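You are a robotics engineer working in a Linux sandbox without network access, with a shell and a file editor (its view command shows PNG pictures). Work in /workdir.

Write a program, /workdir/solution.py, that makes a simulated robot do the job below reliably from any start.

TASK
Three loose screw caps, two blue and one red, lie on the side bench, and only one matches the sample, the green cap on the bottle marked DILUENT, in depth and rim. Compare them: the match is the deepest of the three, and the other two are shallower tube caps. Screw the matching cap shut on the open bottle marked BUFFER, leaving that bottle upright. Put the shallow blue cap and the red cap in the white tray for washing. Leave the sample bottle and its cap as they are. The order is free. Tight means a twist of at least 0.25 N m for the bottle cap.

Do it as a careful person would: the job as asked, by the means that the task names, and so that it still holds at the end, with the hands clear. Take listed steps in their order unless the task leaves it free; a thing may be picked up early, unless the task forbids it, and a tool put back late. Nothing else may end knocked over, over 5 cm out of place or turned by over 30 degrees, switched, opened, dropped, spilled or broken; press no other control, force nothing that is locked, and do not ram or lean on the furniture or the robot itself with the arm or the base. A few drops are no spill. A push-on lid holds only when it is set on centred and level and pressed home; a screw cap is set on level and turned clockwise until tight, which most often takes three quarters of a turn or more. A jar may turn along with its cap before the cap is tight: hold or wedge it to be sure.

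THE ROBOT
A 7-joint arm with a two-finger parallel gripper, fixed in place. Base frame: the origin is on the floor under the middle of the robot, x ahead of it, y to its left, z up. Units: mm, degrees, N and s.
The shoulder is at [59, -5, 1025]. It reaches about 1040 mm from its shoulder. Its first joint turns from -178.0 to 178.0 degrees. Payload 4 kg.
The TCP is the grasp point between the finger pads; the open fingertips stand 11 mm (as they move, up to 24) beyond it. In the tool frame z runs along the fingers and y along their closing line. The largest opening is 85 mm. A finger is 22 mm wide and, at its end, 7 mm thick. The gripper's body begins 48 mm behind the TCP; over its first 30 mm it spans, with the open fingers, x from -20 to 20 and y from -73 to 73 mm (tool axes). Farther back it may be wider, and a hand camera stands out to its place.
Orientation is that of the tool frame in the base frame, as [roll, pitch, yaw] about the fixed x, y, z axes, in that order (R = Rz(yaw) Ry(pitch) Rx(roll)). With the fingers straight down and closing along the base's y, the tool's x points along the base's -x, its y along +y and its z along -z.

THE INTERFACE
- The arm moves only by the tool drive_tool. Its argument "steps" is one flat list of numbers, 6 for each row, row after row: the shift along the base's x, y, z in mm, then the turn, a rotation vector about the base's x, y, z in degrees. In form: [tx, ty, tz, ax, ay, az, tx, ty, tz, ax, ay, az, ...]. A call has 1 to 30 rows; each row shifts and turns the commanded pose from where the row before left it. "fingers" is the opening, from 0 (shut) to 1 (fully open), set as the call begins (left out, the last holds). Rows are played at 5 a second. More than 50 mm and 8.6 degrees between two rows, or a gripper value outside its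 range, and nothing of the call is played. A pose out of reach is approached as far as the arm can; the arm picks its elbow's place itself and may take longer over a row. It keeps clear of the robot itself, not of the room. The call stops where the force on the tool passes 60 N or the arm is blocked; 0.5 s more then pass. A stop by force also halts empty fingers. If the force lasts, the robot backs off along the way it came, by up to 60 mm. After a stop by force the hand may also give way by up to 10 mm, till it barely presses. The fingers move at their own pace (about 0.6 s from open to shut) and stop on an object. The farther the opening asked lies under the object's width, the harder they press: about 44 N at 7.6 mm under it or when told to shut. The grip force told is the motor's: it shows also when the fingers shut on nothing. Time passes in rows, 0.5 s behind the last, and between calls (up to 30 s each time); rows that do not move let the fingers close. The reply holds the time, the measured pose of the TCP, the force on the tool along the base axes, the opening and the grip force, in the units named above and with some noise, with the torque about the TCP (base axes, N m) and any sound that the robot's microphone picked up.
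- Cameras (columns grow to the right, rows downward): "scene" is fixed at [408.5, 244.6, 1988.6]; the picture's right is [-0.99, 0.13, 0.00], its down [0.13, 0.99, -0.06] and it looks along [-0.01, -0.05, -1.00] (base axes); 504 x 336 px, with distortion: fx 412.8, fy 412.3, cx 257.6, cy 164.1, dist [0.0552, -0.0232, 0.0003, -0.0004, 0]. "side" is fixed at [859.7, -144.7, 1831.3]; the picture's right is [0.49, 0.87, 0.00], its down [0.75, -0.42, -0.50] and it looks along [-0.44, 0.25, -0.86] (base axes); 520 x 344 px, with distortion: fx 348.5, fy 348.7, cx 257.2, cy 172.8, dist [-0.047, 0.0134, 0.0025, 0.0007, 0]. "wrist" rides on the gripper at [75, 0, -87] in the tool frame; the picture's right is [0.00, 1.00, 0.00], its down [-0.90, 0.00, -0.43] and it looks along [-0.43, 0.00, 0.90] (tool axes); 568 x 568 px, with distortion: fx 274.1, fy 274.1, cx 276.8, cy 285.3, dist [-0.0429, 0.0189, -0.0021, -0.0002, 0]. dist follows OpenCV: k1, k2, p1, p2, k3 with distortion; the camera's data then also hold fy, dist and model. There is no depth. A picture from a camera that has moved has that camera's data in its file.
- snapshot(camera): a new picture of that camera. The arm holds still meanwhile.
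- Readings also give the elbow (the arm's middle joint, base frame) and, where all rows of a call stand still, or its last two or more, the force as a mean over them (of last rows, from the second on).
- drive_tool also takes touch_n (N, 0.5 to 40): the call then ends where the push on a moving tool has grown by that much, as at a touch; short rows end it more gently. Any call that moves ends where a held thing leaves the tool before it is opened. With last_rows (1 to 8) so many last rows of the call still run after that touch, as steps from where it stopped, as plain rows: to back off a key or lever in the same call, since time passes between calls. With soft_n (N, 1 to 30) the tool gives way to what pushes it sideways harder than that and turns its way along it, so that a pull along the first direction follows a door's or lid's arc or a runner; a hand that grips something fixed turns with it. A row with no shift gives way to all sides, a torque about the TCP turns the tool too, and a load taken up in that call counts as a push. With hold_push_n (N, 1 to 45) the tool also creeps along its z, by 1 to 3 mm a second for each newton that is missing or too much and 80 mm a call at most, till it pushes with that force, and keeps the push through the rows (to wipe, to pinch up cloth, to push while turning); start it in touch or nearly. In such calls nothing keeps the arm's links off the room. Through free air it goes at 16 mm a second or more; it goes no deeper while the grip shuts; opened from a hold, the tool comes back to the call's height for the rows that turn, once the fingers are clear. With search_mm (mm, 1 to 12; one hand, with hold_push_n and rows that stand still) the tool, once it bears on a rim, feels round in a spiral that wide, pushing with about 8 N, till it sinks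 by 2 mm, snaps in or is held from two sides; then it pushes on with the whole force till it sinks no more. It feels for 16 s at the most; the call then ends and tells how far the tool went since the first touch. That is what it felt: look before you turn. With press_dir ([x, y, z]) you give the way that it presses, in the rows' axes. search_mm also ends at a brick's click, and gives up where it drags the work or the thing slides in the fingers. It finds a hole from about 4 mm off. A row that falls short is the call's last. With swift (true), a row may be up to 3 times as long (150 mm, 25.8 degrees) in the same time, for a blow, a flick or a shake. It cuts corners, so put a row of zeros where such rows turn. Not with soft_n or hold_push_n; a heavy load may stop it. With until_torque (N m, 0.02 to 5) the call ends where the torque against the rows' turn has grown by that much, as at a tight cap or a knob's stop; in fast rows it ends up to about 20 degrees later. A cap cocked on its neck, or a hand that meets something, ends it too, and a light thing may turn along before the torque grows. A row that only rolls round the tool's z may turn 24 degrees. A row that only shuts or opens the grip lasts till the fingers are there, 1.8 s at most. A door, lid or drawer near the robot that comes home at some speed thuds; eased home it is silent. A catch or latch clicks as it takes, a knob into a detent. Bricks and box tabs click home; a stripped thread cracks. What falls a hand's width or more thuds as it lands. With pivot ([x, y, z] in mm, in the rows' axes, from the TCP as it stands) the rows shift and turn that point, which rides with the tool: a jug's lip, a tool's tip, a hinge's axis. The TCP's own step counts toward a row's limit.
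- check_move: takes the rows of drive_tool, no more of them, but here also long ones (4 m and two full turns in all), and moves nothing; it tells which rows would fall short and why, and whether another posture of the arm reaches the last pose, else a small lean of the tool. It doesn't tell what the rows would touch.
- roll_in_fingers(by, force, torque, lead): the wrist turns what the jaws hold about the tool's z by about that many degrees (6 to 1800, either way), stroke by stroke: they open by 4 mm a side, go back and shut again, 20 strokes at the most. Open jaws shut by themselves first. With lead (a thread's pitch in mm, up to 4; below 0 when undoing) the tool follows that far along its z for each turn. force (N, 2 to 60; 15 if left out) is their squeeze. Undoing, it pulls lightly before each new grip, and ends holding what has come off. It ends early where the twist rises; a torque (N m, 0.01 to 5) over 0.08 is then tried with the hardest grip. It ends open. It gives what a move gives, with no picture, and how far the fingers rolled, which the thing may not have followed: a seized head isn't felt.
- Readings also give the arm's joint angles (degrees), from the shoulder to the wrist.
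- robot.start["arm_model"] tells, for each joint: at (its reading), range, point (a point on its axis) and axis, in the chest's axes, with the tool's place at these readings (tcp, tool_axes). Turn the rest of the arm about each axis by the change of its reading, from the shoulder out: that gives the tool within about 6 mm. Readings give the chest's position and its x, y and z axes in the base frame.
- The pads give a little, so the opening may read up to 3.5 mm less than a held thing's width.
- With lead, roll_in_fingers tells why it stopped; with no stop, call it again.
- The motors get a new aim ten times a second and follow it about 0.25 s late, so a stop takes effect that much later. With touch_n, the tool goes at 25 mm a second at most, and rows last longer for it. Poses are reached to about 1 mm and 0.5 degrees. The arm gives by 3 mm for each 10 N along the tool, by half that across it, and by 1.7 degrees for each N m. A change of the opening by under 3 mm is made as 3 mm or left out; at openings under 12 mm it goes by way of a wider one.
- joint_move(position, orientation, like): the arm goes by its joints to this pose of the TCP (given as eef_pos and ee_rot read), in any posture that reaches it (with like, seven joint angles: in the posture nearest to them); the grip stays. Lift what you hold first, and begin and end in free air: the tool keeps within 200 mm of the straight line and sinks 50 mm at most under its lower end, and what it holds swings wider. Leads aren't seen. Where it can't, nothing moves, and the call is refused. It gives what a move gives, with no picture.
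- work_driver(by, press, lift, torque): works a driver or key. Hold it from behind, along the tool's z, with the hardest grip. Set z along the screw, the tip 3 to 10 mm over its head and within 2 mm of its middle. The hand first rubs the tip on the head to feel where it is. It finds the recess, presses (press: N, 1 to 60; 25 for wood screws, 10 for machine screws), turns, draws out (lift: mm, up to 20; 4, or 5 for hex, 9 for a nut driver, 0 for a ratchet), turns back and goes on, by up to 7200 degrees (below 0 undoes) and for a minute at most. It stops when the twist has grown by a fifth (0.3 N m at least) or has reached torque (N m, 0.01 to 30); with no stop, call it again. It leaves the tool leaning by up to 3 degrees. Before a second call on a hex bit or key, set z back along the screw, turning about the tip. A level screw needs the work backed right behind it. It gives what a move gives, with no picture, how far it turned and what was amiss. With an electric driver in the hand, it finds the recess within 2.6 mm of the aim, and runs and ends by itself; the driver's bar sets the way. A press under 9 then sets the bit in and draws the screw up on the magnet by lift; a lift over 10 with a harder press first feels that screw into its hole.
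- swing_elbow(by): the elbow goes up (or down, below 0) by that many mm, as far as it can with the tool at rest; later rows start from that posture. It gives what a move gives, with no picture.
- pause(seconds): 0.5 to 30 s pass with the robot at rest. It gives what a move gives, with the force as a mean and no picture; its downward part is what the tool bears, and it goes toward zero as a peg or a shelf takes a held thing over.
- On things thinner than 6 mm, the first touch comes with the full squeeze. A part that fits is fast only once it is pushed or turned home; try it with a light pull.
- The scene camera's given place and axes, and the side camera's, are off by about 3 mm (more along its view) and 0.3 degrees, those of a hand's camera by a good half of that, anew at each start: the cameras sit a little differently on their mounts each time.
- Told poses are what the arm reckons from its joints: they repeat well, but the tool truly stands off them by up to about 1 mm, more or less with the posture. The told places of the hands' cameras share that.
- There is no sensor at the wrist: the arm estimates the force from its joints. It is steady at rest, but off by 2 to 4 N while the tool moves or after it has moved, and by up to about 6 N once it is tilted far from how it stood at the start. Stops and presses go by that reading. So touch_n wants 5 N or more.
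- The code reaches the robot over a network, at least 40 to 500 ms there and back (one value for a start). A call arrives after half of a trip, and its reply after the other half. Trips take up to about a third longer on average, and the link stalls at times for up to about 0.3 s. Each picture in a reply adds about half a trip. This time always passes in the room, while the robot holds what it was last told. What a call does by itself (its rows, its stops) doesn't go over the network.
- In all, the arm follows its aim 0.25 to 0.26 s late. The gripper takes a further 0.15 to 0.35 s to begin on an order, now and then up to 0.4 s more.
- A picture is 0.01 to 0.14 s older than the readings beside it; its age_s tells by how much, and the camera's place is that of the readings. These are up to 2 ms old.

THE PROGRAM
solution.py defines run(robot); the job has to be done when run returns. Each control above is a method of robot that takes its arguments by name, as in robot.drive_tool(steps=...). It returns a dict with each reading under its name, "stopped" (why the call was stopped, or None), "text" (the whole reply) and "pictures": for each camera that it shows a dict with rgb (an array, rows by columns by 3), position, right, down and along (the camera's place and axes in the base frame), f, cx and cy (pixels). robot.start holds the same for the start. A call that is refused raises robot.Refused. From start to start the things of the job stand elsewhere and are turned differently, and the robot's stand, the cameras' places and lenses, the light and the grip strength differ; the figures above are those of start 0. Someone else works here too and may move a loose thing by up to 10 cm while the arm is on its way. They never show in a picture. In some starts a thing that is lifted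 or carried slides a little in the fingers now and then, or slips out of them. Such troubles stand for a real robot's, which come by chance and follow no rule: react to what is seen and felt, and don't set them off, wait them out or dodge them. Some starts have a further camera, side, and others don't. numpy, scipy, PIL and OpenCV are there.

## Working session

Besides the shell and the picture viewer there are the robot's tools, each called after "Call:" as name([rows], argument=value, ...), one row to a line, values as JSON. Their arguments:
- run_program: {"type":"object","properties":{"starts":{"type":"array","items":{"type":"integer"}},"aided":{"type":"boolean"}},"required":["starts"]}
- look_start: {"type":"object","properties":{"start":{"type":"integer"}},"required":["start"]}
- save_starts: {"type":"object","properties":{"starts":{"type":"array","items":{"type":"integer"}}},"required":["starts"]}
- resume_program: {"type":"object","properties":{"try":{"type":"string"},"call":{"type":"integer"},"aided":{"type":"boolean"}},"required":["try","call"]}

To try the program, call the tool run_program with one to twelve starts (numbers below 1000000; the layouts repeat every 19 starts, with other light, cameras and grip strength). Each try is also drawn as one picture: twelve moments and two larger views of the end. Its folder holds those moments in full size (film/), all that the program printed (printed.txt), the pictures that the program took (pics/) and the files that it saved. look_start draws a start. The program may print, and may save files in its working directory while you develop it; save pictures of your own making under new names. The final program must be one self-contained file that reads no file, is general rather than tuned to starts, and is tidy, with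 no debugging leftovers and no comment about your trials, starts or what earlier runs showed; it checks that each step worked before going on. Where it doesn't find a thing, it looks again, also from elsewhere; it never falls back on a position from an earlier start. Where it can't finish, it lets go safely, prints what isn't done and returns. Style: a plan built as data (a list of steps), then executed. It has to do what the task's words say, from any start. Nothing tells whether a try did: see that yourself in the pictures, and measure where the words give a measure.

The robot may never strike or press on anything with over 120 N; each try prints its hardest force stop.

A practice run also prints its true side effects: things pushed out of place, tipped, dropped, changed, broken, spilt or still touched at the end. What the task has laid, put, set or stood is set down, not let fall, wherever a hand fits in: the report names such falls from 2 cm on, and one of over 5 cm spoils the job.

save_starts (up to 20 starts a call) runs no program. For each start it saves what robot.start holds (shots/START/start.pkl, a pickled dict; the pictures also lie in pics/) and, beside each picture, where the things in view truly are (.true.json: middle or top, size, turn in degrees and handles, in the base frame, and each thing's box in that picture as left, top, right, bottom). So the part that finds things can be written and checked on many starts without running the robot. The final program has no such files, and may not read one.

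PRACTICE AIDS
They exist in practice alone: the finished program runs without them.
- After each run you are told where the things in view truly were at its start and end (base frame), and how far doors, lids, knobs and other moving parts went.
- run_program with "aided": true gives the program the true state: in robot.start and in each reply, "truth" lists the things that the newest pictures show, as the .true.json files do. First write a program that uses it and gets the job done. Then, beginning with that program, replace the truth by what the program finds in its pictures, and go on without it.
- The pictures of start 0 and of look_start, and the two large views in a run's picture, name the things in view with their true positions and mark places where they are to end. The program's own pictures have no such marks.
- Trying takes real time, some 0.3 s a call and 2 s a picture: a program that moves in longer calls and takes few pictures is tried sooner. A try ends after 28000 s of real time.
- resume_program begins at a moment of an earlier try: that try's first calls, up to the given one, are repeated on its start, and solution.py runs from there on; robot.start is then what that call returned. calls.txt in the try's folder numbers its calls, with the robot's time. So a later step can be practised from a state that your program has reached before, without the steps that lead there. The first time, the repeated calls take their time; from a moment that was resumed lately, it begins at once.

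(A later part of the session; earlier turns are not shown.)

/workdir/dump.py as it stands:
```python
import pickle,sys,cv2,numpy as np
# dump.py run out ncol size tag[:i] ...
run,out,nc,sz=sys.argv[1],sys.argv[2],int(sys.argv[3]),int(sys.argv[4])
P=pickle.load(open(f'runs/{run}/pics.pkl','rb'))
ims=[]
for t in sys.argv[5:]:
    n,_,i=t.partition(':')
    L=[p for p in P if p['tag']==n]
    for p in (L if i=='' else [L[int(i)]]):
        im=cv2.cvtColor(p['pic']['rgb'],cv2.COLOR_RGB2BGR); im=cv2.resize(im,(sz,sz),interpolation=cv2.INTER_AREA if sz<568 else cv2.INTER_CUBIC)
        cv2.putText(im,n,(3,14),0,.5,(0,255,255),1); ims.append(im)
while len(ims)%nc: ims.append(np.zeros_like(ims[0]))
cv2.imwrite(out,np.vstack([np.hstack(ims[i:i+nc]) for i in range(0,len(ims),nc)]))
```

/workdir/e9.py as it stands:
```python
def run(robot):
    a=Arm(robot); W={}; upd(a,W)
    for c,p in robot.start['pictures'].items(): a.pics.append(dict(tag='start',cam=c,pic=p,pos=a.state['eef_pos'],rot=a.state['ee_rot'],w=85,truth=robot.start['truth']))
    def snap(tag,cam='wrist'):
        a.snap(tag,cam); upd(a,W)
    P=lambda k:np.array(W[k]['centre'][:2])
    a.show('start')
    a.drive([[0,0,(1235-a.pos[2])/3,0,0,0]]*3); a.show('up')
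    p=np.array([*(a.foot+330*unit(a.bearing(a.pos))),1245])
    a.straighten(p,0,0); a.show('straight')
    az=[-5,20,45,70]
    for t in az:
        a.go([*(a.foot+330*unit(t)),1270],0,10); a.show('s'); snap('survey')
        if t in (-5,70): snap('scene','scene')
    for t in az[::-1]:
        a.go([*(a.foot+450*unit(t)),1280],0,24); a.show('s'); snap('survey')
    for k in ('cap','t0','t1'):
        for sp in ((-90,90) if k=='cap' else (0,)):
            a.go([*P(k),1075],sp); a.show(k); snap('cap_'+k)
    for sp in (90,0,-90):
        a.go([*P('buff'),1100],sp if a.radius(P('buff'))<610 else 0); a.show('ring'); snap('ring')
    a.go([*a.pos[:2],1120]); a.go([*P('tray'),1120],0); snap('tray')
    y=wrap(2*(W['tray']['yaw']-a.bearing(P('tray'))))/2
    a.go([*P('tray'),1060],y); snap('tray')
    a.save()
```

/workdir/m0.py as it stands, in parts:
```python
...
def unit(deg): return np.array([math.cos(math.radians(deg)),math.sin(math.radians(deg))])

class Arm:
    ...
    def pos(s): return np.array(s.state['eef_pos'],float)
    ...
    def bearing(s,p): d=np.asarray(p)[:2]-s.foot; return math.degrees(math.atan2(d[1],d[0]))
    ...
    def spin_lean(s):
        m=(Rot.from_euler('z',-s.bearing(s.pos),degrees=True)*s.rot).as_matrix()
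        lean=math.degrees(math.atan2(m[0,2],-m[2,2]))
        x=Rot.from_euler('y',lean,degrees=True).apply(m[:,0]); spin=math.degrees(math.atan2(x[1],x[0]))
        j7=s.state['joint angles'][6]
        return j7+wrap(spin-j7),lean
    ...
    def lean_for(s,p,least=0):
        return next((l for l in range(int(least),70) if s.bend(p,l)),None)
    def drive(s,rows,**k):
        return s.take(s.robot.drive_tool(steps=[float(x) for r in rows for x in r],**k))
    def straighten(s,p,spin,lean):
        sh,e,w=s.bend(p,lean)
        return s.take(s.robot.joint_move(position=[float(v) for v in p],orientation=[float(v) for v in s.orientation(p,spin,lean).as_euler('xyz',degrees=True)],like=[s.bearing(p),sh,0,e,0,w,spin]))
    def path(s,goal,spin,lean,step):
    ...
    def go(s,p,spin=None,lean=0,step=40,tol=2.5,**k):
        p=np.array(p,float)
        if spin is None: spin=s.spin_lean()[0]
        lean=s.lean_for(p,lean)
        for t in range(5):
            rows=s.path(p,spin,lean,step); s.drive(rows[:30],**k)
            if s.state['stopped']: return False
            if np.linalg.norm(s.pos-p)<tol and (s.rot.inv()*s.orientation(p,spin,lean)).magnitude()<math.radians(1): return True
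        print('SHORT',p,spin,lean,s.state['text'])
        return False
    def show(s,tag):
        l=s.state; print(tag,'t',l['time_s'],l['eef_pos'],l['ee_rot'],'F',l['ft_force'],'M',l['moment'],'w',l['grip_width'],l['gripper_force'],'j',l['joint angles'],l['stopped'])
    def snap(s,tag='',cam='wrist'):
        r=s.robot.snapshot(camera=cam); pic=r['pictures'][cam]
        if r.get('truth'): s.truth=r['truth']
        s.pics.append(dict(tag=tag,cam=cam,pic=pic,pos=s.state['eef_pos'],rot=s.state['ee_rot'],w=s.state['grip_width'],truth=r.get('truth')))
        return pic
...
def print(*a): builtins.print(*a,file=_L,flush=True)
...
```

```bash
cd /workdir; python - <<'E'
import pickle,numpy as np,math
for k in range(20):
    s=pickle.load(open(f'shots/{k}/start.pkl','rb')); o=[]
    for c in ('scene','side'):
        p=s['pictures'][c]; P=np.array(p['position']); a=np.array(p['along']); q=P+a*(900-P[2])/a[2]
        o.append((P.round(),q[:2].round(),round(math.degrees(math.atan2(q[1],q[0]-60))),round(math.hypot(q[1],q[0]-60))))
    print(k,o[0],o[1][1:], s['pictures']['wrist']['rgb'].shape[:2], round(s['pictures']['wrist']['f']))
E
```

```text
0 (array([ 408.,  245., 1989.]), array([400., 185.]), 29, 387) (array([387., 122.]), 20, 349) (568, 568) 274
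1 (array([ 399.,  179., 1946.]), array([358., 270.]), 42, 402) (array([303., 268.]), 48, 362) (568, 568) 274
2 (array([ 481.,  238., 1914.]), array([479.,  66.]), 9, 424) (array([337., 291.]), 46, 402) (568, 568) 274
3 (array([ 610.,   98., 1883.]), array([327., 187.]), 35, 326) (array([343., 135.]), 26, 314) (568, 568) 274
4 (array([ 696.,  406., 1930.]), array([550., 165.]), 19, 517) (array([489., 387.]), 42, 578) (568, 568) 274
5 (array([ 568.,  272., 1932.]), array([601., 149.]), 15, 561) (array([520., 287.]), 32, 542) (568, 568) 274
6 (array([ 639.,  428., 1959.]), array([607., 216.]), 22, 588) (array([609., 251.]), 25, 604) (568, 568) 274
7 (array([ 549.,  324., 1930.]), array([506., 136.]), 17, 466) (array([491., 162.]), 21, 461) (568, 568) 274
8 (array([ 741.,  247., 1840.]), array([442., 182.]), 26, 423) (array([496., 122.]), 16, 453) (568, 568) 274
9 (array([ 435.,  277., 1847.]), array([405.,  61.]), 10, 350) (array([385., 258.]), 38, 415) (568, 568) 274
10 (array([ 385.,  414., 1866.]), array([356., 191.]), 33, 352) (array([333., 386.]), 55, 472) (568, 568) 274
11 (array([ 296.,  419., 1952.]), array([487., 148.]), 19, 452) (array([352., 284.]), 44, 408) (568, 568) 274
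12 (array([ 346.,  404., 2280.]), array([432., 268.]), 36, 459) (array([357., 217.]), 36, 368) (568, 568) 274
13 (array([ 566.,  449., 1868.]), array([508., 121.]), 15, 464) (array([579., 109.]), 12, 530) (568, 568) 274
14 (array([ 398.,  252., 1949.]), array([407., 178.]), 27, 390) (array([261., 319.]), 58, 377) (568, 568) 274
15 (array([ 465.,  481., 2187.]), array([450., 111.]), 16, 405) (array([336., 185.]), 34, 332) (568, 568) 274
16 (array([ 445.,  440., 1903.]), array([506., 224.]), 27, 499) (array([446., 329.]), 40, 507) (568, 568) 274
17 (array([ 209.,  290., 1885.]), array([347., 125.]), 24, 313) (array([390.,  78.]), 13, 339) (568, 568) 274
18 (array([ 322.,  390., 1923.]), array([454., 209.]), 28, 446) (array([454., 385.]), 44, 551) (568, 568) 274
19 (array([ 513.,  350., 2315.]), array([489., 159.]), 20, 457) (array([453., 140.]), 20, 417) (568, 568) 274
```

```bash
cd /workdir; python - <<'E'
s=open('m0.py').read()
s=s.replace("""        for t in range(5):
            rows=s.path(p,spin,lean,step); s.drive(rows[:30],**k)
""","""        for t in range(7):
            if abs(s.state['joint angles'][2])>45 and s.pos[2]>1070:
                s0,l0=s.spin_lean(); print('STRAIGHTEN',s.state['joint angles']); s.straighten(s.pos,s0,s.lean_for(s.pos,max(0,round(l0))))
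            rows=s.path(p,spin,lean,step); s.drive(rows[:30],**k)
""")
open('m0.py','w').write(s)
s=open('e9.py').read()
a=s.index("    az=[-5"); b=s.index("    for k in ('cap','t0','t1')")
s=s[:a]+"""    c=robot.start['pictures']['scene']; q=np.array(c['position'])+np.array(c['along'])*(900-c['position'][2])/c['along'][2]; c=a.bearing(q)
    for i in range(10):
        a.go([*(a.foot+(440,520)[i%2]*unit(c-54+12*i)),(1245,1235)[i%2]],90,(8,10)[i%2]); a.show('s'); snap('survey')
        if i in (0,9): snap('scene','scene')
"""+s[b:]
s=s.replace("a.foot+330*unit(a.bearing(a.pos))),1245])\n    a.straighten(p,0,0)","a.foot+440*unit(a.bearing(a.pos))),1245])\n    a.straighten(p,90,8)")
open('e9.py','w').write(s)
E
cat m0.py e9.py > solution.py
```

```text
(no output)
```

Call:
run_program(starts=[6,17,3], aided=true)

```text
start 6: the program ran to its end; ended at 68 s after 44 calls; force stops 0; side effects: none; picture: runs/019_start6/film.png
truly, at the start (base frame, mm): buffer bottle middle [591.0, 508.0, 966.0], turned -147.0 degrees; tall tube cap middle [665.0, 113.0, 906.0], turned -135.0 degrees; reagent reservoir middle [347.0, 527.0, 921.0], turned -150.0 degrees; tall tube cap middle [665.0, 226.0, 906.0], turned -135.0 degrees; diluent bottle middle [963.0, 246.0, 966.0], turned 16.0 degrees; bottle cap middle [551.0, 255.0, 908.0], turned -135.0 degrees; stirrer plate heat dial middle [621.0, 360.0, 950.0], turned to 270.0 degrees (shut 270.0, open 0.0); stirrer plate stir dial middle [685.0, 296.0, 950.0], turned to 0.0 degrees (shut 0.0, open 180.0)
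truly, at the end (base frame, mm): buffer bottle middle [591.0, 508.0, 966.0], turned -147.0 degrees; tall tube cap middle [665.0, 113.0, 906.0], turned -135.0 degrees; reagent reservoir middle [347.0, 527.0, 921.0], turned -150.0 degrees; tall tube cap middle [665.0, 226.0, 906.0], turned -135.0 degrees; diluent bottle middle [963.0, 246.0, 966.0], turned 16.0 degrees; tall tube middle [421.0, 626.0, 959.0], turned -135.0 degrees; tall tube middle [498.0, 548.0, 959.0], turned -135.0 degrees; tall tube stand middle [460.0, 587.0, 925.0], turned -135.0 degrees; sponge middle [226.0, 580.0, 916.0]; bench cleaner bottle middle [304.0, 757.0, 1012.0], turned -65.0 degrees; bench cleaner bottle trigger middle [291.0, 784.0, 1080.0], turned to -0.0 degrees (shut 0.0, open 20.0); conical flask middle [608.0, 651.0, 972.0], turned -45.0 degrees; stirrer plate heat dial middle [621.0, 360.0, 950.0], turned to 270.0 degrees (shut 270.0, open 0.0); measuring cylinder middle [551.0, 792.0, 1025.0], turned -45.0 degrees; bottle cap middle [551.0, 255.0, 908.0], turned -135.0 degrees; bench cloth middle [78.0, 753.0, 901.0], its own corners [[74.0, 897.0, 901.0], [-63.0, 754.0, 901.0], [80.0, 617.0, 901.0], [217.0, 759.0, 901.0]], 100% lying open
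truly, parts that move: stirrer plate heat dial turns from 270 (shut) to 0 (open) degrees: 270 at the start, 270 to 270 on the way, 270 at the end; stirrer plate stir dial turns from 0 (shut) to 180 (open) degrees: 0 at the start, 0 to 0 on the way, 0 at the end; bench cleaner bottle trigger turns from 0 (shut) to 20 (open) degrees: -0 at the start, -0 to -0 on the way, -0 at the end; lab balance tare button slides from 0 (shut) to 2 (open) mm: -0 at the start, -0 to -0 on the way, -0 at the end

start 17: the program ran to its end; ended at 68 s after 45 calls; force stops 0; side effects: none; picture: runs/019_start17/film.png
truly, at the start (base frame, mm): buffer bottle middle [284.0, 175.0, 966.0], turned -129.0 degrees; tall tube cap middle [523.0, 43.0, 906.0], turned -135.0 degrees; reagent reservoir middle [201.0, 343.0, 921.0], turned 46.0 degrees; tall tube cap middle [523.0, 156.0, 906.0], turned -135.0 degrees; diluent bottle middle [740.0, 159.0, 966.0], turned 175.0 degrees; bottle cap middle [410.0, 184.0, 908.0], turned -135.0 degrees; stirrer plate stir dial middle [543.0, 225.0, 950.0], turned to 0.0 degrees (shut 0.0, open 180.0); stirrer plate heat dial middle [480.0, 289.0, 950.0], turned to 270.0 degrees (shut 270.0, open 0.0); bottle cap middle [740.0, 159.0, 1028.0], turned 175.0 degrees
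truly, at the end (base frame, mm): buffer bottle middle [284.0, 175.0, 966.0], turned -129.0 degrees; tall tube cap middle [523.0, 43.0, 906.0], turned -135.0 degrees; reagent reservoir middle [201.0, 343.0, 921.0], turned 46.0 degrees; tall tube cap middle [523.0, 156.0, 906.0], turned -135.0 degrees; diluent bottle middle [740.0, 159.0, 966.0], turned 175.0 degrees; tall tube middle [357.0, 477.0, 959.0], turned -135.0 degrees; tall tube middle [279.0, 555.0, 959.0], turned -135.0 degrees; tall tube stand middle [318.0, 516.0, 925.0], turned -135.0 degrees; sponge middle [85.0, 509.0, 916.0]; bottle cap middle [410.0, 184.0, 908.0], turned -135.0 degrees; stirrer plate heat dial middle [480.0, 289.0, 950.0], turned to 270.0 degrees (shut 270.0, open 0.0); bench cleaner bottle middle [163.0, 686.0, 1012.0], turned -65.0 degrees; conical flask middle [467.0, 580.0, 972.0], turned -45.0 degrees; stirrer plate stir dial middle [543.0, 225.0, 950.0], turned to 0.0 degrees (shut 0.0, open 180.0); stirrer plate middle [611.0, 357.0, 950.0], turned -45.0 degrees; measuring cylinder middle [410.0, 721.0, 1025.0], turned -45.0 degrees
truly, parts that move: stirrer plate stir dial turns from 0 (shut) to 180 (open) degrees: 0 at the start, 0 to 0 on the way, 0 at the end; stirrer plate heat dial turns from 270 (shut) to 0 (open) degrees: 270 at the start, 270 to 270 on the way, 270 at the end; lab balance tare button slides from 0 (shut) to 2 (open) mm: -0 at the start, -0 to -0 on the way, -0 at the end; bench cleaner bottle trigger turns from 0 (shut) to 20 (open) degrees: -0 at the start, -0 to -0 on the way, -0 at the end

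start 3: the program ran to its end; ended at 75 s after 44 calls; force stops 0; side effects: none; picture: runs/019_start3/film.png
truly, at the start (base frame, mm): buffer bottle middle [331.0, 236.0, 966.0], turned 114.0 degrees; tall tube cap middle [594.0, 43.0, 906.0], turned -135.0 degrees; reagent reservoir middle [298.0, 445.0, 921.0], turned -41.0 degrees; tall tube cap middle [594.0, 156.0, 906.0], turned -135.0 degrees; diluent bottle middle [533.0, 108.0, 966.0], turned -5.0 degrees; bottle cap middle [533.0, 108.0, 1028.0], turned -5.0 degrees; bottle cap middle [481.0, 184.0, 908.0], turned -135.0 degrees; stirrer plate heat dial middle [550.0, 289.0, 950.0], turned to 270.0 degrees (shut 270.0, open 0.0); stirrer plate stir dial middle [614.0, 225.0, 950.0], turned to 0.0 degrees (shut 0.0, open 180.0); tall tube middle [428.0, 477.0, 959.0], turned -135.0 degrees
truly, at the end (base frame, mm): buffer bottle middle [331.0, 236.0, 966.0], turned 114.0 degrees; tall tube cap middle [594.0, 43.0, 906.0], turned -135.0 degrees; reagent reservoir middle [298.0, 445.0, 921.0], turned -41.0 degrees; tall tube cap middle [594.0, 156.0, 906.0], turned -135.0 degrees; diluent bottle middle [533.0, 108.0, 966.0], turned -5.0 degrees; tall tube middle [350.0, 555.0, 959.0], turned -135.0 degrees; tall tube middle [428.0, 477.0, 959.0], turned -135.0 degrees; tall tube stand middle [389.0, 516.0, 925.0], turned -135.0 degrees; sponge middle [155.0, 509.0, 916.0]; bench cleaner bottle middle [233.0, 686.0, 1012.0], turned -65.0 degrees; conical flask middle [537.0, 580.0, 972.0], turned -45.0 degrees; stirrer plate heat dial middle [550.0, 289.0, 950.0], turned to 270.0 degrees (shut 270.0, open 0.0); measuring cylinder middle [481.0, 721.0, 1025.0], turned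 -45.0 degrees; bottle cap middle [481.0, 184.0, 908.0], turned -135.0 degrees; stirrer plate stir dial middle [614.0, 225.0, 950.0], turned to 0.0 degrees (shut 0.0, open 180.0); bench cloth middle [7.0, 683.0, 901.0], its own corners [[3.0, 826.0, 901.0], [-133.0, 684.0, 901.0], [10.0, 546.0, 901.0], [146.0, 689.0, 901.0]], 100% lying open
truly, parts that move: stirrer plate heat dial turns from 270 (shut) to 0 (open) degrees: 270 at the start, 270 to 270 on the way, 270 at the end; stirrer plate stir dial turns from 0 (shut) to 180 (open) degrees: 0 at the start, 0 to 0 on the way, 0 at the end; bench cleaner bottle trigger turns from 0 (shut) to 20 (open) degrees: -0 at the start, -0 to -0 on the way, -0 at the end; lab balance tare button slides from 0 (shut) to 2 (open) mm: -0 at the start, -0 to -0 on the way, -0 at the end
```

```bash
cd /workdir; grep -E "SHORT|STRAIGHT|out of reach" runs/019_start*/log.txt | cut -c1-200; python dump.py 019_start17 v/a.png 5 380 survey ring tray
```

```text
(no output)
```

View /workdir/v/a.png

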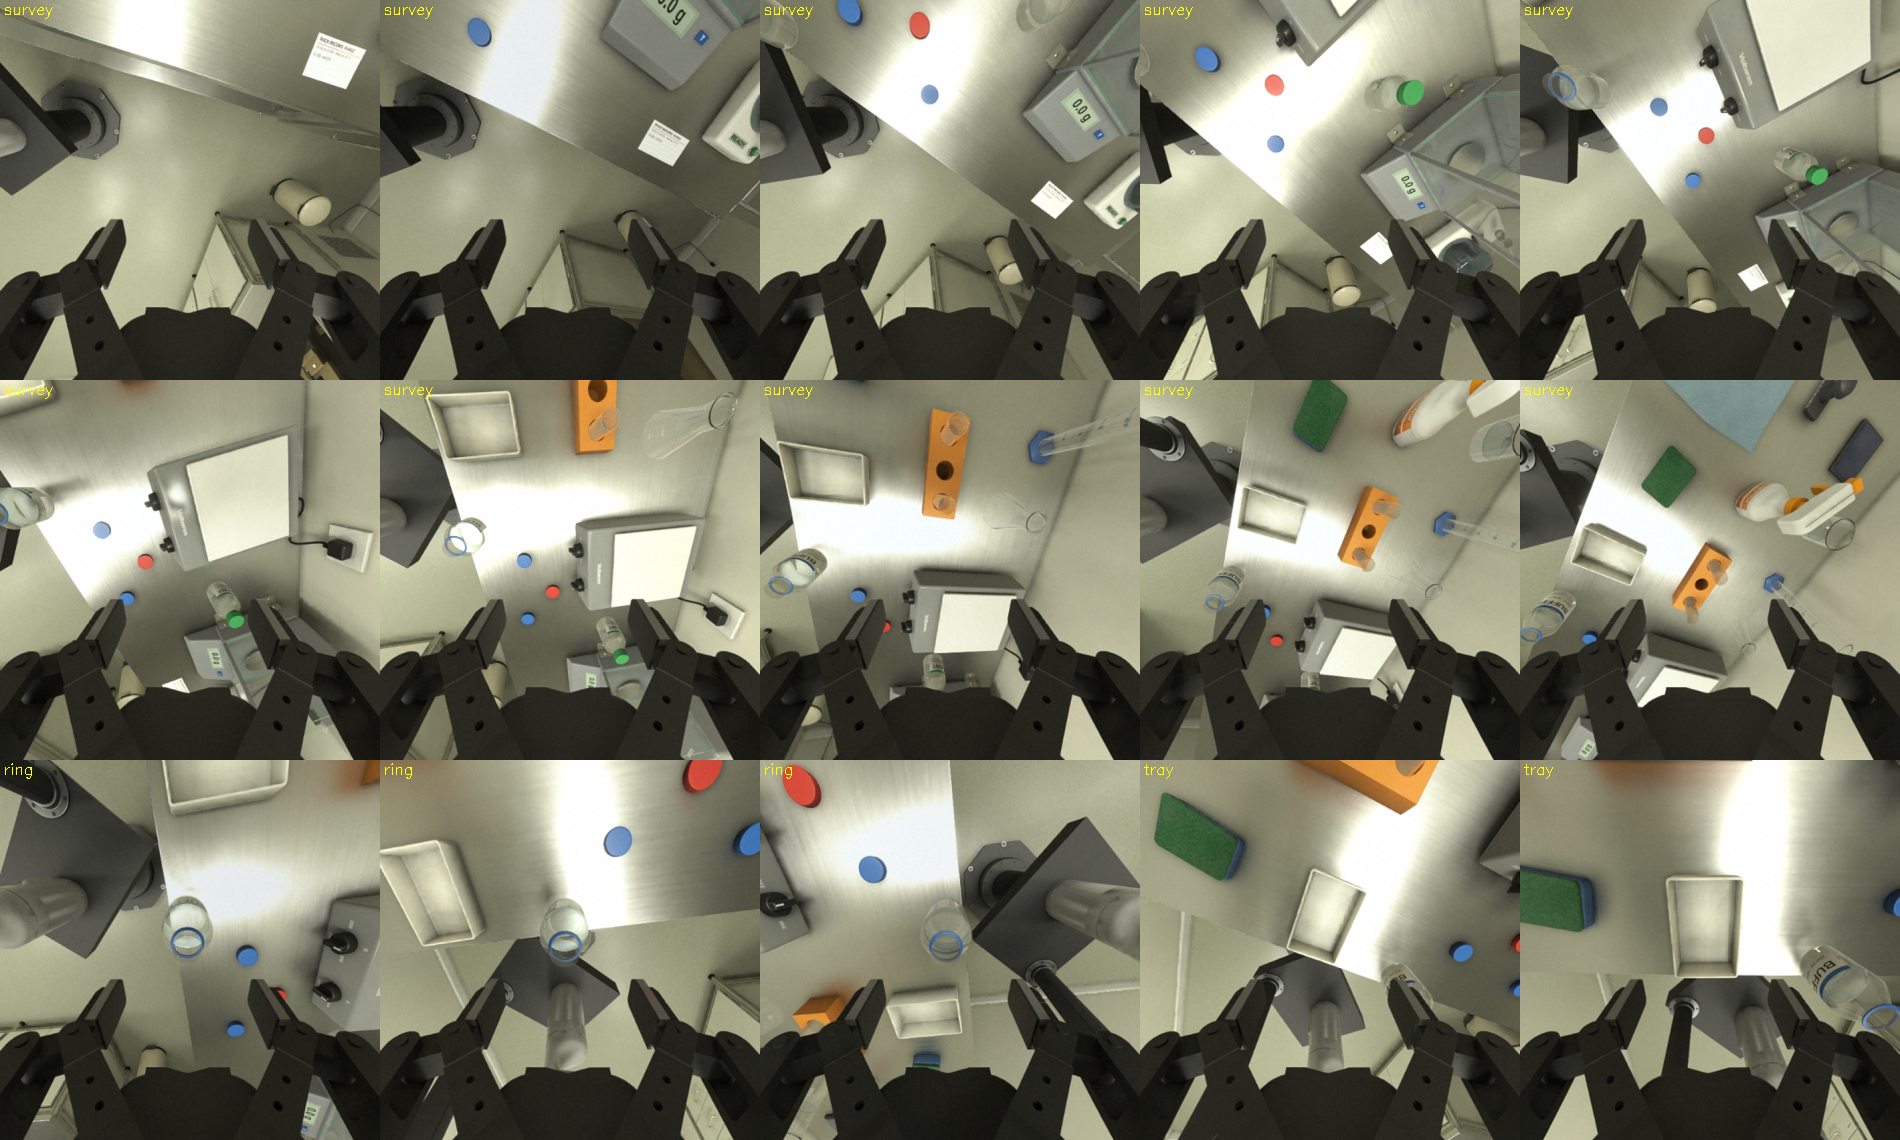

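Call:
run_program(starts=[19,20,21,23,24,26,27,28], aided=true)

```text
start 19: the program ran to its end; ended at 91 s after 44 calls; force stops 0; side effects: none; picture: runs/020_start19/film.png
truly, at the start (base frame, mm): buffer bottle middle [428.0, 267.0, 966.0], turned -29.0 degrees; tall tube cap middle [629.0, 78.0, 906.0], turned -135.0 degrees; reagent reservoir middle [298.0, 442.0, 921.0], turned -30.0 degrees; tall tube cap middle [629.0, 191.0, 906.0], turned -135.0 degrees; diluent bottle middle [729.0, -43.0, 966.0], turned -31.0 degrees; bottle cap middle [516.0, 219.0, 908.0], turned -135.0 degrees; bottle cap middle [729.0, -43.0, 1028.0], turned -31.0 degrees; stirrer plate heat dial middle [586.0, 324.0, 950.0], turned to 270.0 degrees (shut 270.0, open 0.0); stirrer plate stir dial middle [649.0, 261.0, 950.0], turned to 0.0 degrees (shut 0.0, open 180.0)
truly, at the end (base frame, mm): buffer bottle middle [428.0, 267.0, 966.0], turned -29.0 degrees; tall tube cap middle [629.0, 78.0, 906.0], turned -135.0 degrees; reagent reservoir middle [298.0, 442.0, 921.0], turned -30.0 degrees; tall tube cap middle [629.0, 191.0, 906.0], turned -135.0 degrees; diluent bottle middle [729.0, -43.0, 966.0], turned -31.0 degrees; tall tube middle [385.0, 591.0, 959.0], turned -135.0 degrees; tall tube middle [463.0, 513.0, 959.0], turned -135.0 degrees; sponge middle [191.0, 545.0, 916.0]; tall tube stand middle [424.0, 552.0, 925.0], turned -135.0 degrees; bench cleaner bottle middle [269.0, 721.0, 1012.0], turned -65.0 degrees; stirrer plate heat dial middle [586.0, 324.0, 950.0], turned to 270.0 degrees (shut 270.0, open 0.0); conical flask middle [573.0, 615.0, 972.0], turned -45.0 degrees; bottle cap middle [516.0, 219.0, 908.0],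 turned -135.0 degrees; measuring cylinder middle [516.0, 757.0, 1025.0], turned -45.0 degrees; bench cloth middle [43.0, 718.0, 901.0], its own corners [[38.0, 862.0, 901.0], [-98.0, 719.0, 901.0], [45.0, 581.0, 901.0], [181.0, 724.0, 901.0]], 100% lying open; stirrer plate stir dial middle [649.0, 261.0, 950.0], turned to 0.0 degrees (shut 0.0, open 180.0)
truly, parts that move: stirrer plate heat dial turns from 270 (shut) to 0 (open) degrees: 270 at the start, 270 to 270 on the way, 270 at the end; stirrer plate stir dial turns from 0 (shut) to 180 (open) degrees: 0 at the start, 0 to 0 on the way, 0 at the end; bench cleaner bottle trigger turns from 0 (shut) to 20 (open) degrees: -0 at the start, -0 to -0 on the way, -0 at the end; lab balance tare button slides from 0 (shut) to 2 (open) mm: -0 at the start, -0 to -0 on the way, -0 at the end

start 20: the program ran to its end; ended at 92 s after 44 calls; force stops 0; side effects: none; picture: runs/020_start20/film.png
truly, at the start (base frame, mm): buffer bottle middle [385.0, 332.0, 966.0], turned 111.0 degrees; tall tube cap middle [559.0, 149.0, 906.0], turned -135.0 degrees; reagent reservoir middle [275.0, 507.0, 921.0], turned 62.0 degrees; tall tube cap middle [559.0, 262.0, 906.0], turned -135.0 degrees; diluent bottle middle [665.0, 119.0, 966.0], turned 33.0 degrees; bottle cap middle [665.0, 119.0, 1028.0], turned 33.0 degrees; bottle cap middle [445.0, 290.0, 908.0], turned -135.0 degrees; stirrer plate stir dial middle [579.0, 331.0, 950.0], turned to 0.0 degrees (shut 0.0, open 180.0)
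truly, at the end (base frame, mm): buffer bottle middle [385.0, 332.0, 966.0], turned 111.0 degrees; tall tube cap middle [559.0, 149.0, 906.0], turned -135.0 degrees; reagent reservoir middle [275.0, 507.0, 921.0], turned 62.0 degrees; tall tube cap middle [559.0, 262.0, 906.0], turned -135.0 degrees; diluent bottle middle [665.0, 119.0, 966.0], turned 33.0 degrees; tall tube middle [392.0, 583.0, 959.0], turned -135.0 degrees; tall tube middle [315.0, 661.0, 959.0], turned -135.0 degrees; tall tube stand middle [353.0, 622.0, 925.0], turned -135.0 degrees; sponge middle [120.0, 615.0, 916.0]; stirrer plate heat dial middle [515.0, 395.0, 950.0], turned to 270.0 degrees (shut 270.0, open 0.0); bench cleaner bottle middle [198.0, 792.0, 1012.0], turned -65.0 degrees; conical flask middle [502.0, 686.0, 972.0], turned -45.0 degrees; bottle cap middle [445.0, 290.0, 908.0], turned -135.0 degrees; stirrer plate stir dial middle [579.0, 331.0, 950.0], turned to 0.0 degrees (shut 0.0, open 180.0); measuring cylinder middle [445.0, 827.0, 1025.0], turned -45.0 degrees; stirrer plate middle [647.0, 463.0, 950.0], turned -45.0 degrees
truly, parts that move: stirrer plate stir dial turns from 0 (shut) to 180 (open) degrees: 0 at the start, 0 to 0 on the way, 0 at the end; stirrer plate heat dial turns from 270 (shut) to 0 (open) degrees: 270 at the start, 270 to 270 on the way, 270 at the end; bench cleaner bottle trigger turns from 0 (shut) to 20 (open) degrees: -0 at the start, -0 to -0 on the way, -0 at the end; lab balance tare button slides from 0 (shut) to 2 (open) mm: -0 at the start, -0 to -0 on the way, -0 at the end

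start 21: the program ran to its end; ended at 82 s after 46 calls; force stops 0; side effects: none; picture: runs/020_start21/film.png
truly, at the start (base frame, mm): buffer bottle middle [407.0, 141.0, 966.0], turned -108.0 degrees; tall tube cap middle [594.0, -28.0, 906.0], turned -135.0 degrees; reagent reservoir middle [319.0, 326.0, 921.0], turned 132.0 degrees; tall tube cap middle [594.0, 85.0, 906.0], turned -135.0 degrees; diluent bottle middle [681.0, -59.0, 966.0], turned -101.0 degrees; tall tube middle [428.0, 407.0, 959.0], turned -135.0 degrees; tall tube middle [350.0, 484.0, 959.0], turned -135.0 degrees; sponge middle [155.0, 438.0, 916.0]; tall tube stand middle [389.0, 446.0, 925.0], turned -135.0 degrees; bench cleaner bottle middle [233.0, 615.0, 1012.0], turned -65.0 degrees; stirrer plate heat dial middle [550.0, 218.0, 950.0], turned to 270.0 degrees (shut 270.0, open 0.0); bottle cap middle [481.0, 113.0, 908.0], turned -135.0 degrees
truly, at the end (base frame, mm): buffer bottle middle [407.0, 141.0, 966.0], turned -108.0 degrees; tall tube cap middle [594.0, -28.0, 906.0], turned -135.0 degrees; reagent reservoir middle [319.0, 326.0, 921.0], turned 132.0 degrees; tall tube cap middle [594.0, 85.0, 906.0], turned -135.0 degrees; diluent bottle middle [681.0, -59.0, 966.0], turned -101.0 degrees; tall tube middle [428.0, 407.0, 959.0], turned -135.0 degrees; tall tube middle [350.0, 484.0, 959.0], turned -135.0 degrees; tall tube stand middle [389.0, 446.0, 925.0], turned -135.0 degrees; sponge middle [155.0, 438.0, 916.0]; stirrer plate heat dial middle [550.0, 218.0, 950.0], turned to 270.0 degrees (shut 270.0, open 0.0); bottle cap middle [481.0, 113.0, 908.0], turned -135.0 degrees; bench cleaner bottle middle [233.0, 615.0, 1012.0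], turned -65.0 degrees; conical flask middle [537.0, 509.0, 972.0], turned -45.0 degrees; stirrer plate stir dial middle [614.0, 155.0, 950.0], turned to 0.0 degrees (shut 0.0, open 180.0); measuring cylinder middle [481.0, 651.0, 1025.0], turned -45.0 degrees; stirrer plate middle [682.0, 286.0, 950.0], turned -45.0 degrees
truly, parts that move: stirrer plate heat dial turns from 270 (shut) to 0 (open) degrees: 270 at the start, 270 to 270 on the way, 270 at the end; stirrer plate stir dial turns from 0 (shut) to 180 (open) degrees: 0 at the start, 0 to 0 on the way, 0 at the end

start 23: the program ran to its end; ended at 60 s after 44 calls; force stops 0; side effects: none; picture: runs/020_start23/film.png
truly, at the start (base frame, mm): buffer bottle middle [555.0, 449.0, 966.0], turned 104.0 degrees; tall tube cap middle [629.0, 78.0, 906.0], turned -135.0 degrees; reagent reservoir middle [289.0, 363.0, 921.0], turned -113.0 degrees; tall tube cap middle [629.0, 191.0, 906.0], turned -135.0 degrees; diluent bottle middle [958.0, 253.0, 966.0], turned 154.0 degrees; bottle cap middle [516.0, 219.0, 908.0], turned -135.0 degrees; stirrer plate heat dial middle [586.0, 324.0, 950.0], turned to 270.0 degrees (shut 270.0, open 0.0); stirrer plate stir dial middle [649.0, 261.0, 950.0], turned to 0.0 degrees (shut 0.0, open 180.0)
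truly, at the end (base frame, mm): buffer bottle middle [555.0, 449.0, 966.0], turned 104.0 degrees; tall tube cap middle [629.0, 78.0, 906.0], turned -135.0 degrees; reagent reservoir middle [289.0, 363.0, 921.0], turned -113.0 degrees; tall tube cap middle [629.0, 191.0, 906.0], turned -135.0 degrees; diluent bottle middle [958.0, 253.0, 966.0], turned 154.0 degrees; sponge middle [191.0, 545.0, 916.0]; tall tube middle [463.0, 513.0, 959.0], turned -135.0 degrees; tall tube middle [385.0, 591.0, 959.0], turned -135.0 degrees; tall tube stand middle [424.0, 552.0, 925.0], turned -135.0 degrees; bottle cap middle [516.0, 219.0, 908.0], turned -135.0 degrees; stirrer plate heat dial middle [586.0, 324.0, 950.0], turned to 270.0 degrees (shut 270.0, open 0.0); bench cleaner bottle middle [269.0, 721.0, 1012.0], turned -65.0 degrees; stirrer plate stir dial middle [649.0, 261.0, 950.0], turned to 0.0 degrees (shut 0.0, open 180.0); conical flask middle [573.0, 615.0, 972.0], turned -45.0 degrees; stirrer plate middle [717.0, 392.0, 950.0], turned -45.0 degrees
truly, parts that move: stirrer plate heat dial turns from 270 (shut) to 0 (open) degrees: 270 at the start, 270 to 270 on the way, 270 at the end; stirrer plate stir dial turns from 0 (shut) to 180 (open) degrees: 0 at the start, 0 to 0 on the way, 0 at the end; bench cleaner bottle trigger turns from 0 (shut) to 20 (open) degrees: -0 at the start, -0 to -0 on the way, -0 at the end; lab balance tare button slides from 0 (shut) to 2 (open) mm: -0 at the start, -0 to -0 on the way, -0 at the end

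start 24: the program ran to its end; ended at 62 s after 44 calls; force stops 0; side effects: none; picture: runs/020_start24/film.png
truly, at the start (base frame, mm): buffer bottle middle [558.0, 301.0, 966.0], turned 18.0 degrees; tall tube cap middle [700.0, 78.0, 906.0], turned -135.0 degrees; reagent reservoir middle [437.0, 414.0, 921.0], turned -170.0 degrees; tall tube cap middle [700.0, 191.0, 906.0], turned -135.0 degrees; diluent bottle middle [858.0, 86.0, 966.0], turned -104.0 degrees; bottle cap middle [587.0, 219.0, 908.0], turned -135.0 degrees; stirrer plate heat dial middle [656.0, 324.0, 950.0], turned to 270.0 degrees (shut 270.0, open 0.0); stirrer plate stir dial middle [720.0, 261.0, 950.0], turned to 0.0 degrees (shut 0.0, open 180.0)
truly, at the end (base frame, mm): buffer bottle middle [558.0, 301.0, 966.0], turned 18.0 degrees; tall tube cap middle [700.0, 78.0, 906.0], turned -135.0 degrees; reagent reservoir middle [437.0, 414.0, 921.0], turned -170.0 degrees; tall tube cap middle [700.0, 191.0, 906.0], turned -135.0 degrees; diluent bottle middle [858.0, 86.0, 966.0], turned -104.0 degrees; tall tube middle [534.0, 513.0, 959.0], turned -135.0 degrees; tall tube stand middle [495.0, 552.0, 925.0], turned -135.0 degrees; tall tube middle [456.0, 591.0, 959.0], turned -135.0 degrees; stirrer plate heat dial middle [656.0, 324.0, 950.0], turned to 270.0 degrees (shut 270.0, open 0.0); sponge middle [262.0, 545.0, 916.0]; bottle cap middle [587.0, 219.0, 908.0], turned -135.0 degrees; conical flask middle [643.0, 615.0, 972.0], turned -45.0 degrees; bench cleaner bottle middle [339.0, 721.0, 1012.0], turned -65.0 degrees; stirrer plate stir dial middle [720.0, 261.0, 950.0], turned to 0.0 degrees (shut 0.0, open 180.0); bench cleaner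 bottle trigger middle [326.0, 749.0, 1080.0], turned to -0.0 degrees (shut 0.0, open 20.0); stirrer plate middle [788.0, 392.0, 950.0], turned -45.0 degrees
truly, parts that move: stirrer plate heat dial turns from 270 (shut) to 0 (open) degrees: 270 at the start, 270 to 270 on the way, 270 at the end; stirrer plate stir dial turns from 0 (shut) to 180 (open) degrees: 0 at the start, 0 to 0 on the way, 0 at the end; bench cleaner bottle trigger turns from 0 (shut) to 20 (open) degrees: -0 at the start, -0 to -0 on the way, -0 at the end; lab balance tare button slides from 0 (shut) to 2 (open) mm: -0 at the start, -0 to -0 on the way, -0 at the end

start 26: the program ran to its end; ended at 66 s after 44 calls; force stops 0; side effects: none; picture: runs/020_start26/film.png
truly, at the start (base frame, mm): buffer bottle middle [517.0, 431.0, 966.0], turned 125.0 degrees; tall tube cap middle [559.0, 7.0, 906.0], turned -135.0 degrees; reagent reservoir middle [204.0, 277.0, 921.0], turned -60.0 degrees; tall tube cap middle [559.0, 120.0, 906.0], turned -135.0 degrees; diluent bottle middle [862.0, 186.0, 966.0], turned -153.0 degrees; bottle cap middle [445.0, 149.0, 908.0], turned -135.0 degrees; stirrer plate heat dial middle [515.0, 254.0, 950.0], turned to 270.0 degrees (shut 270.0, open 0.0); stirrer plate stir dial middle [579.0, 190.0, 950.0], turned to 0.0 degrees (shut 0.0, open 180.0); tall tube middle [392.0, 442.0, 959.0], turned -135.0 degrees; tall tube stand middle [353.0, 481.0, 925.0], turned -135.0 degrees; tall tube middle [315.0, 520.0, 959.0], turned -135.0 degrees; stirrer plate middle [647.0, 322.0, 950.0], turned -45.0 degrees
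truly, at the end (base frame, mm): buffer bottle middle [517.0, 431.0, 966.0], turned 125.0 degrees; tall tube cap middle [559.0, 7.0, 906.0], turned -135.0 degrees; reagent reservoir middle [204.0, 277.0, 921.0], turned -60.0 degrees; tall tube cap middle [559.0, 120.0, 906.0], turned -135.0 degrees; diluent bottle middle [862.0, 186.0, 966.0], turned -153.0 degrees; sponge middle [120.0, 474.0, 916.0]; tall tube middle [392.0, 442.0, 959.0], turned -135.0 degrees; tall tube middle [315.0, 520.0, 959.0], turned -135.0 degrees; tall tube stand middle [353.0, 481.0, 925.0], turned -135.0 degrees; bottle cap middle [445.0, 149.0, 908.0], turned -135.0 degrees; stirrer plate heat dial middle [515.0, 254.0, 950.0], turned to 270.0 degrees (shut 270.0, open 0.0); bench cleaner bottle middle [198.0, 651.0, 1012.0], turned -65.0 degrees; stirrer plate stir dial middle [579.0, 190.0, 950.0], turned to 0.0 degrees (shut 0.0, open 180.0); conical flask middle [502.0, 545.0, 972.0], turned -45.0 degrees
truly, parts that move: stirrer plate heat dial turns from 270 (shut) to 0 (open) degrees: 270 at the start, 270 to 270 on the way, 270 at the end; stirrer plate stir dial turns from 0 (shut) to 180 (open) degrees: 0 at the start, 0 to 0 on the way, 0 at the end; bench cleaner bottle trigger turns from 0 (shut) to 20 (open) degrees: -0 at the start, -0 to -0 on the way, -0 at the end; lab balance tare button slides from 0 (shut) to 2 (open) mm: -0 at the start, -0 to -0 on the way, -0 at the end

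start 27: the program ran to its end; ended at 76 s after 45 calls; force stops 0; side effects: none; picture: runs/020_start27/film.png
truly, at the start (base frame, mm): buffer bottle middle [445.0, 270.0, 966.0], turned 5.0 degrees; tall tube cap middle [665.0, 43.0, 906.0], turned -135.0 degrees; reagent reservoir middle [331.0, 366.0, 921.0], turned 141.0 degrees; tall tube cap middle [665.0, 156.0, 906.0], turned -135.0 degrees; diluent bottle middle [815.0, 200.0, 966.0], turned -29.0 degrees; sponge middle [226.0, 509.0, 916.0]; tall tube middle [421.0, 555.0, 959.0], turned -135.0 degrees; bench cleaner bottle middle [304.0, 686.0, 1012.0], turned -65.0 degrees; tall tube middle [498.0, 477.0, 959.0], turned -135.0 degrees; tall tube stand middle [460.0, 516.0, 925.0], turned -135.0 degrees; bench cloth middle [78.0, 683.0, 901.0], its own corners [[74.0, 826.0, 901.0], [-63.0, 684.0, 901.0], [80.0, 546.0, 901.0], [217.0, 689.0, 901.0]], 100% lying open
truly, at the end (base frame, mm): buffer bottle middle [445.0, 270.0, 966.0], turned 5.0 degrees; tall tube cap middle [665.0, 43.0, 906.0], turned -135.0 degrees; reagent reservoir middle [331.0, 366.0, 921.0], turned 141.0 degrees; tall tube cap middle [665.0, 156.0, 906.0], turned -135.0 degrees; diluent bottle middle [815.0, 200.0, 966.0], turned -29.0 degrees; tall tube middle [498.0, 477.0, 959.0], turned -135.0 degrees; sponge middle [226.0, 509.0, 916.0]; tall tube middle [421.0, 555.0, 959.0], turned -135.0 degrees; tall tube stand middle [460.0, 516.0, 925.0], turned -135.0 degrees; stirrer plate heat dial middle [621.0, 289.0, 950.0], turned to 270.0 degrees (shut 270.0, open 0.0); bottle cap middle [552.0, 184.0, 908.0], turned -135.0 degrees; bench cleaner bottle middle [304.0, 686.0, 1012.0],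 turned -65.0 degrees; conical flask middle [608.0, 580.0, 972.0], turned -45.0 degrees; stirrer plate stir dial middle [685.0, 225.0, 950.0], turned to 0.0 degrees (shut 0.0, open 180.0); measuring cylinder middle [551.0, 721.0, 1025.0], turned -45.0 degrees; bench cloth middle [78.0, 683.0, 901.0], its own corners [[74.0, 826.0, 901.0], [-63.0, 684.0, 901.0], [80.0, 546.0, 901.0], [217.0, 689.0, 901.0]], 100% lying open
truly, parts that move: stirrer plate stir dial turns from 0 (shut) to 180 (open) degrees: 0 at the start, 0 to 0 on the way, 0 at the end; stirrer plate heat dial turns from 270 (shut) to 0 (open) degrees: 270 at the start, 270 to 270 on the way, 270 at the end; bench cleaner bottle trigger turns from 0 (shut) to 20 (open) degrees: -0 at the start, -0 to -0 on the way, -0 at the end; lab balance tare button slides from 0 (shut) to 2 (open) mm: -0 at the start, -0 to -0 on the way, -0 at the end

start 28: the program ran to its end; ended at 78 s after 44 calls; force stops 0; side effects: none; picture: runs/020_start28/film.png
truly, at the start (base frame, mm): buffer bottle middle [442.0, 292.0, 966.0], turned 4.0 degrees; tall tube cap middle [559.0, -64.0, 906.0], turned -135.0 degrees; reagent reservoir middle [283.0, 249.0, 921.0], turned 32.0 degrees; tall tube cap middle [559.0, 50.0, 906.0], turned -135.0 degrees; diluent bottle middle [707.0, 31.0, 966.0], turned -125.0 degrees; bottle cap middle [445.0, 78.0, 908.0], turned -135.0 degrees; stirrer plate stir dial middle [579.0, 119.0, 950.0], turned to 0.0 degrees (shut 0.0, open 180.0); bottle cap middle [707.0, 31.0, 1028.0], turned -125.0 degrees; stirrer plate heat dial middle [515.0, 183.0, 950.0], turned to 270.0 degrees (shut 270.0, open 0.0)
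truly, at the end (base frame, mm): buffer bottle middle [442.0, 292.0, 966.0], turned 4.0 degrees; tall tube cap middle [559.0, -64.0, 906.0], turned -135.0 degrees; reagent reservoir middle [283.0, 249.0, 921.0], turned 32.0 degrees; tall tube cap middle [559.0, 50.0, 906.0], turned -135.0 degrees; diluent bottle middle [707.0, 31.0, 966.0], turned -125.0 degrees; tall tube middle [392.0, 371.0, 959.0], turned -135.0 degrees; tall tube stand middle [353.0, 410.0, 925.0], turned -135.0 degrees; tall tube middle [315.0, 449.0, 959.0], turned -135.0 degrees; stirrer plate heat dial middle [515.0, 183.0, 950.0], turned to 270.0 degrees (shut 270.0, open 0.0); sponge middle [120.0, 403.0, 916.0]; bottle cap middle [445.0, 78.0, 908.0], turned -135.0 degrees; conical flask middle [502.0, 474.0, 972.0], turned -45.0 degrees; stirrer plate stir dial middle [579.0, 119.0, 950.0], turned to 0.0 degrees (shut 0.0, open 180.0); bench cleaner bottle middle [198.0, 580.0, 1012.0], turned -65.0 degrees; stirrer plate middle [647.0, 251.0, 950.0], turned -45.0 degrees; measuring cylinder middle [445.0, 615.0, 1025.0], turned -45.0 degrees
truly, parts that move: stirrer plate stir dial turns from 0 (shut) to 180 (open) degrees: 0 at the start, 0 to 0 on the way, 0 at the end; stirrer plate heat dial turns from 270 (shut) to 0 (open) degrees: 270 at the start, 270 to 270 on the way, 270 at the end
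```

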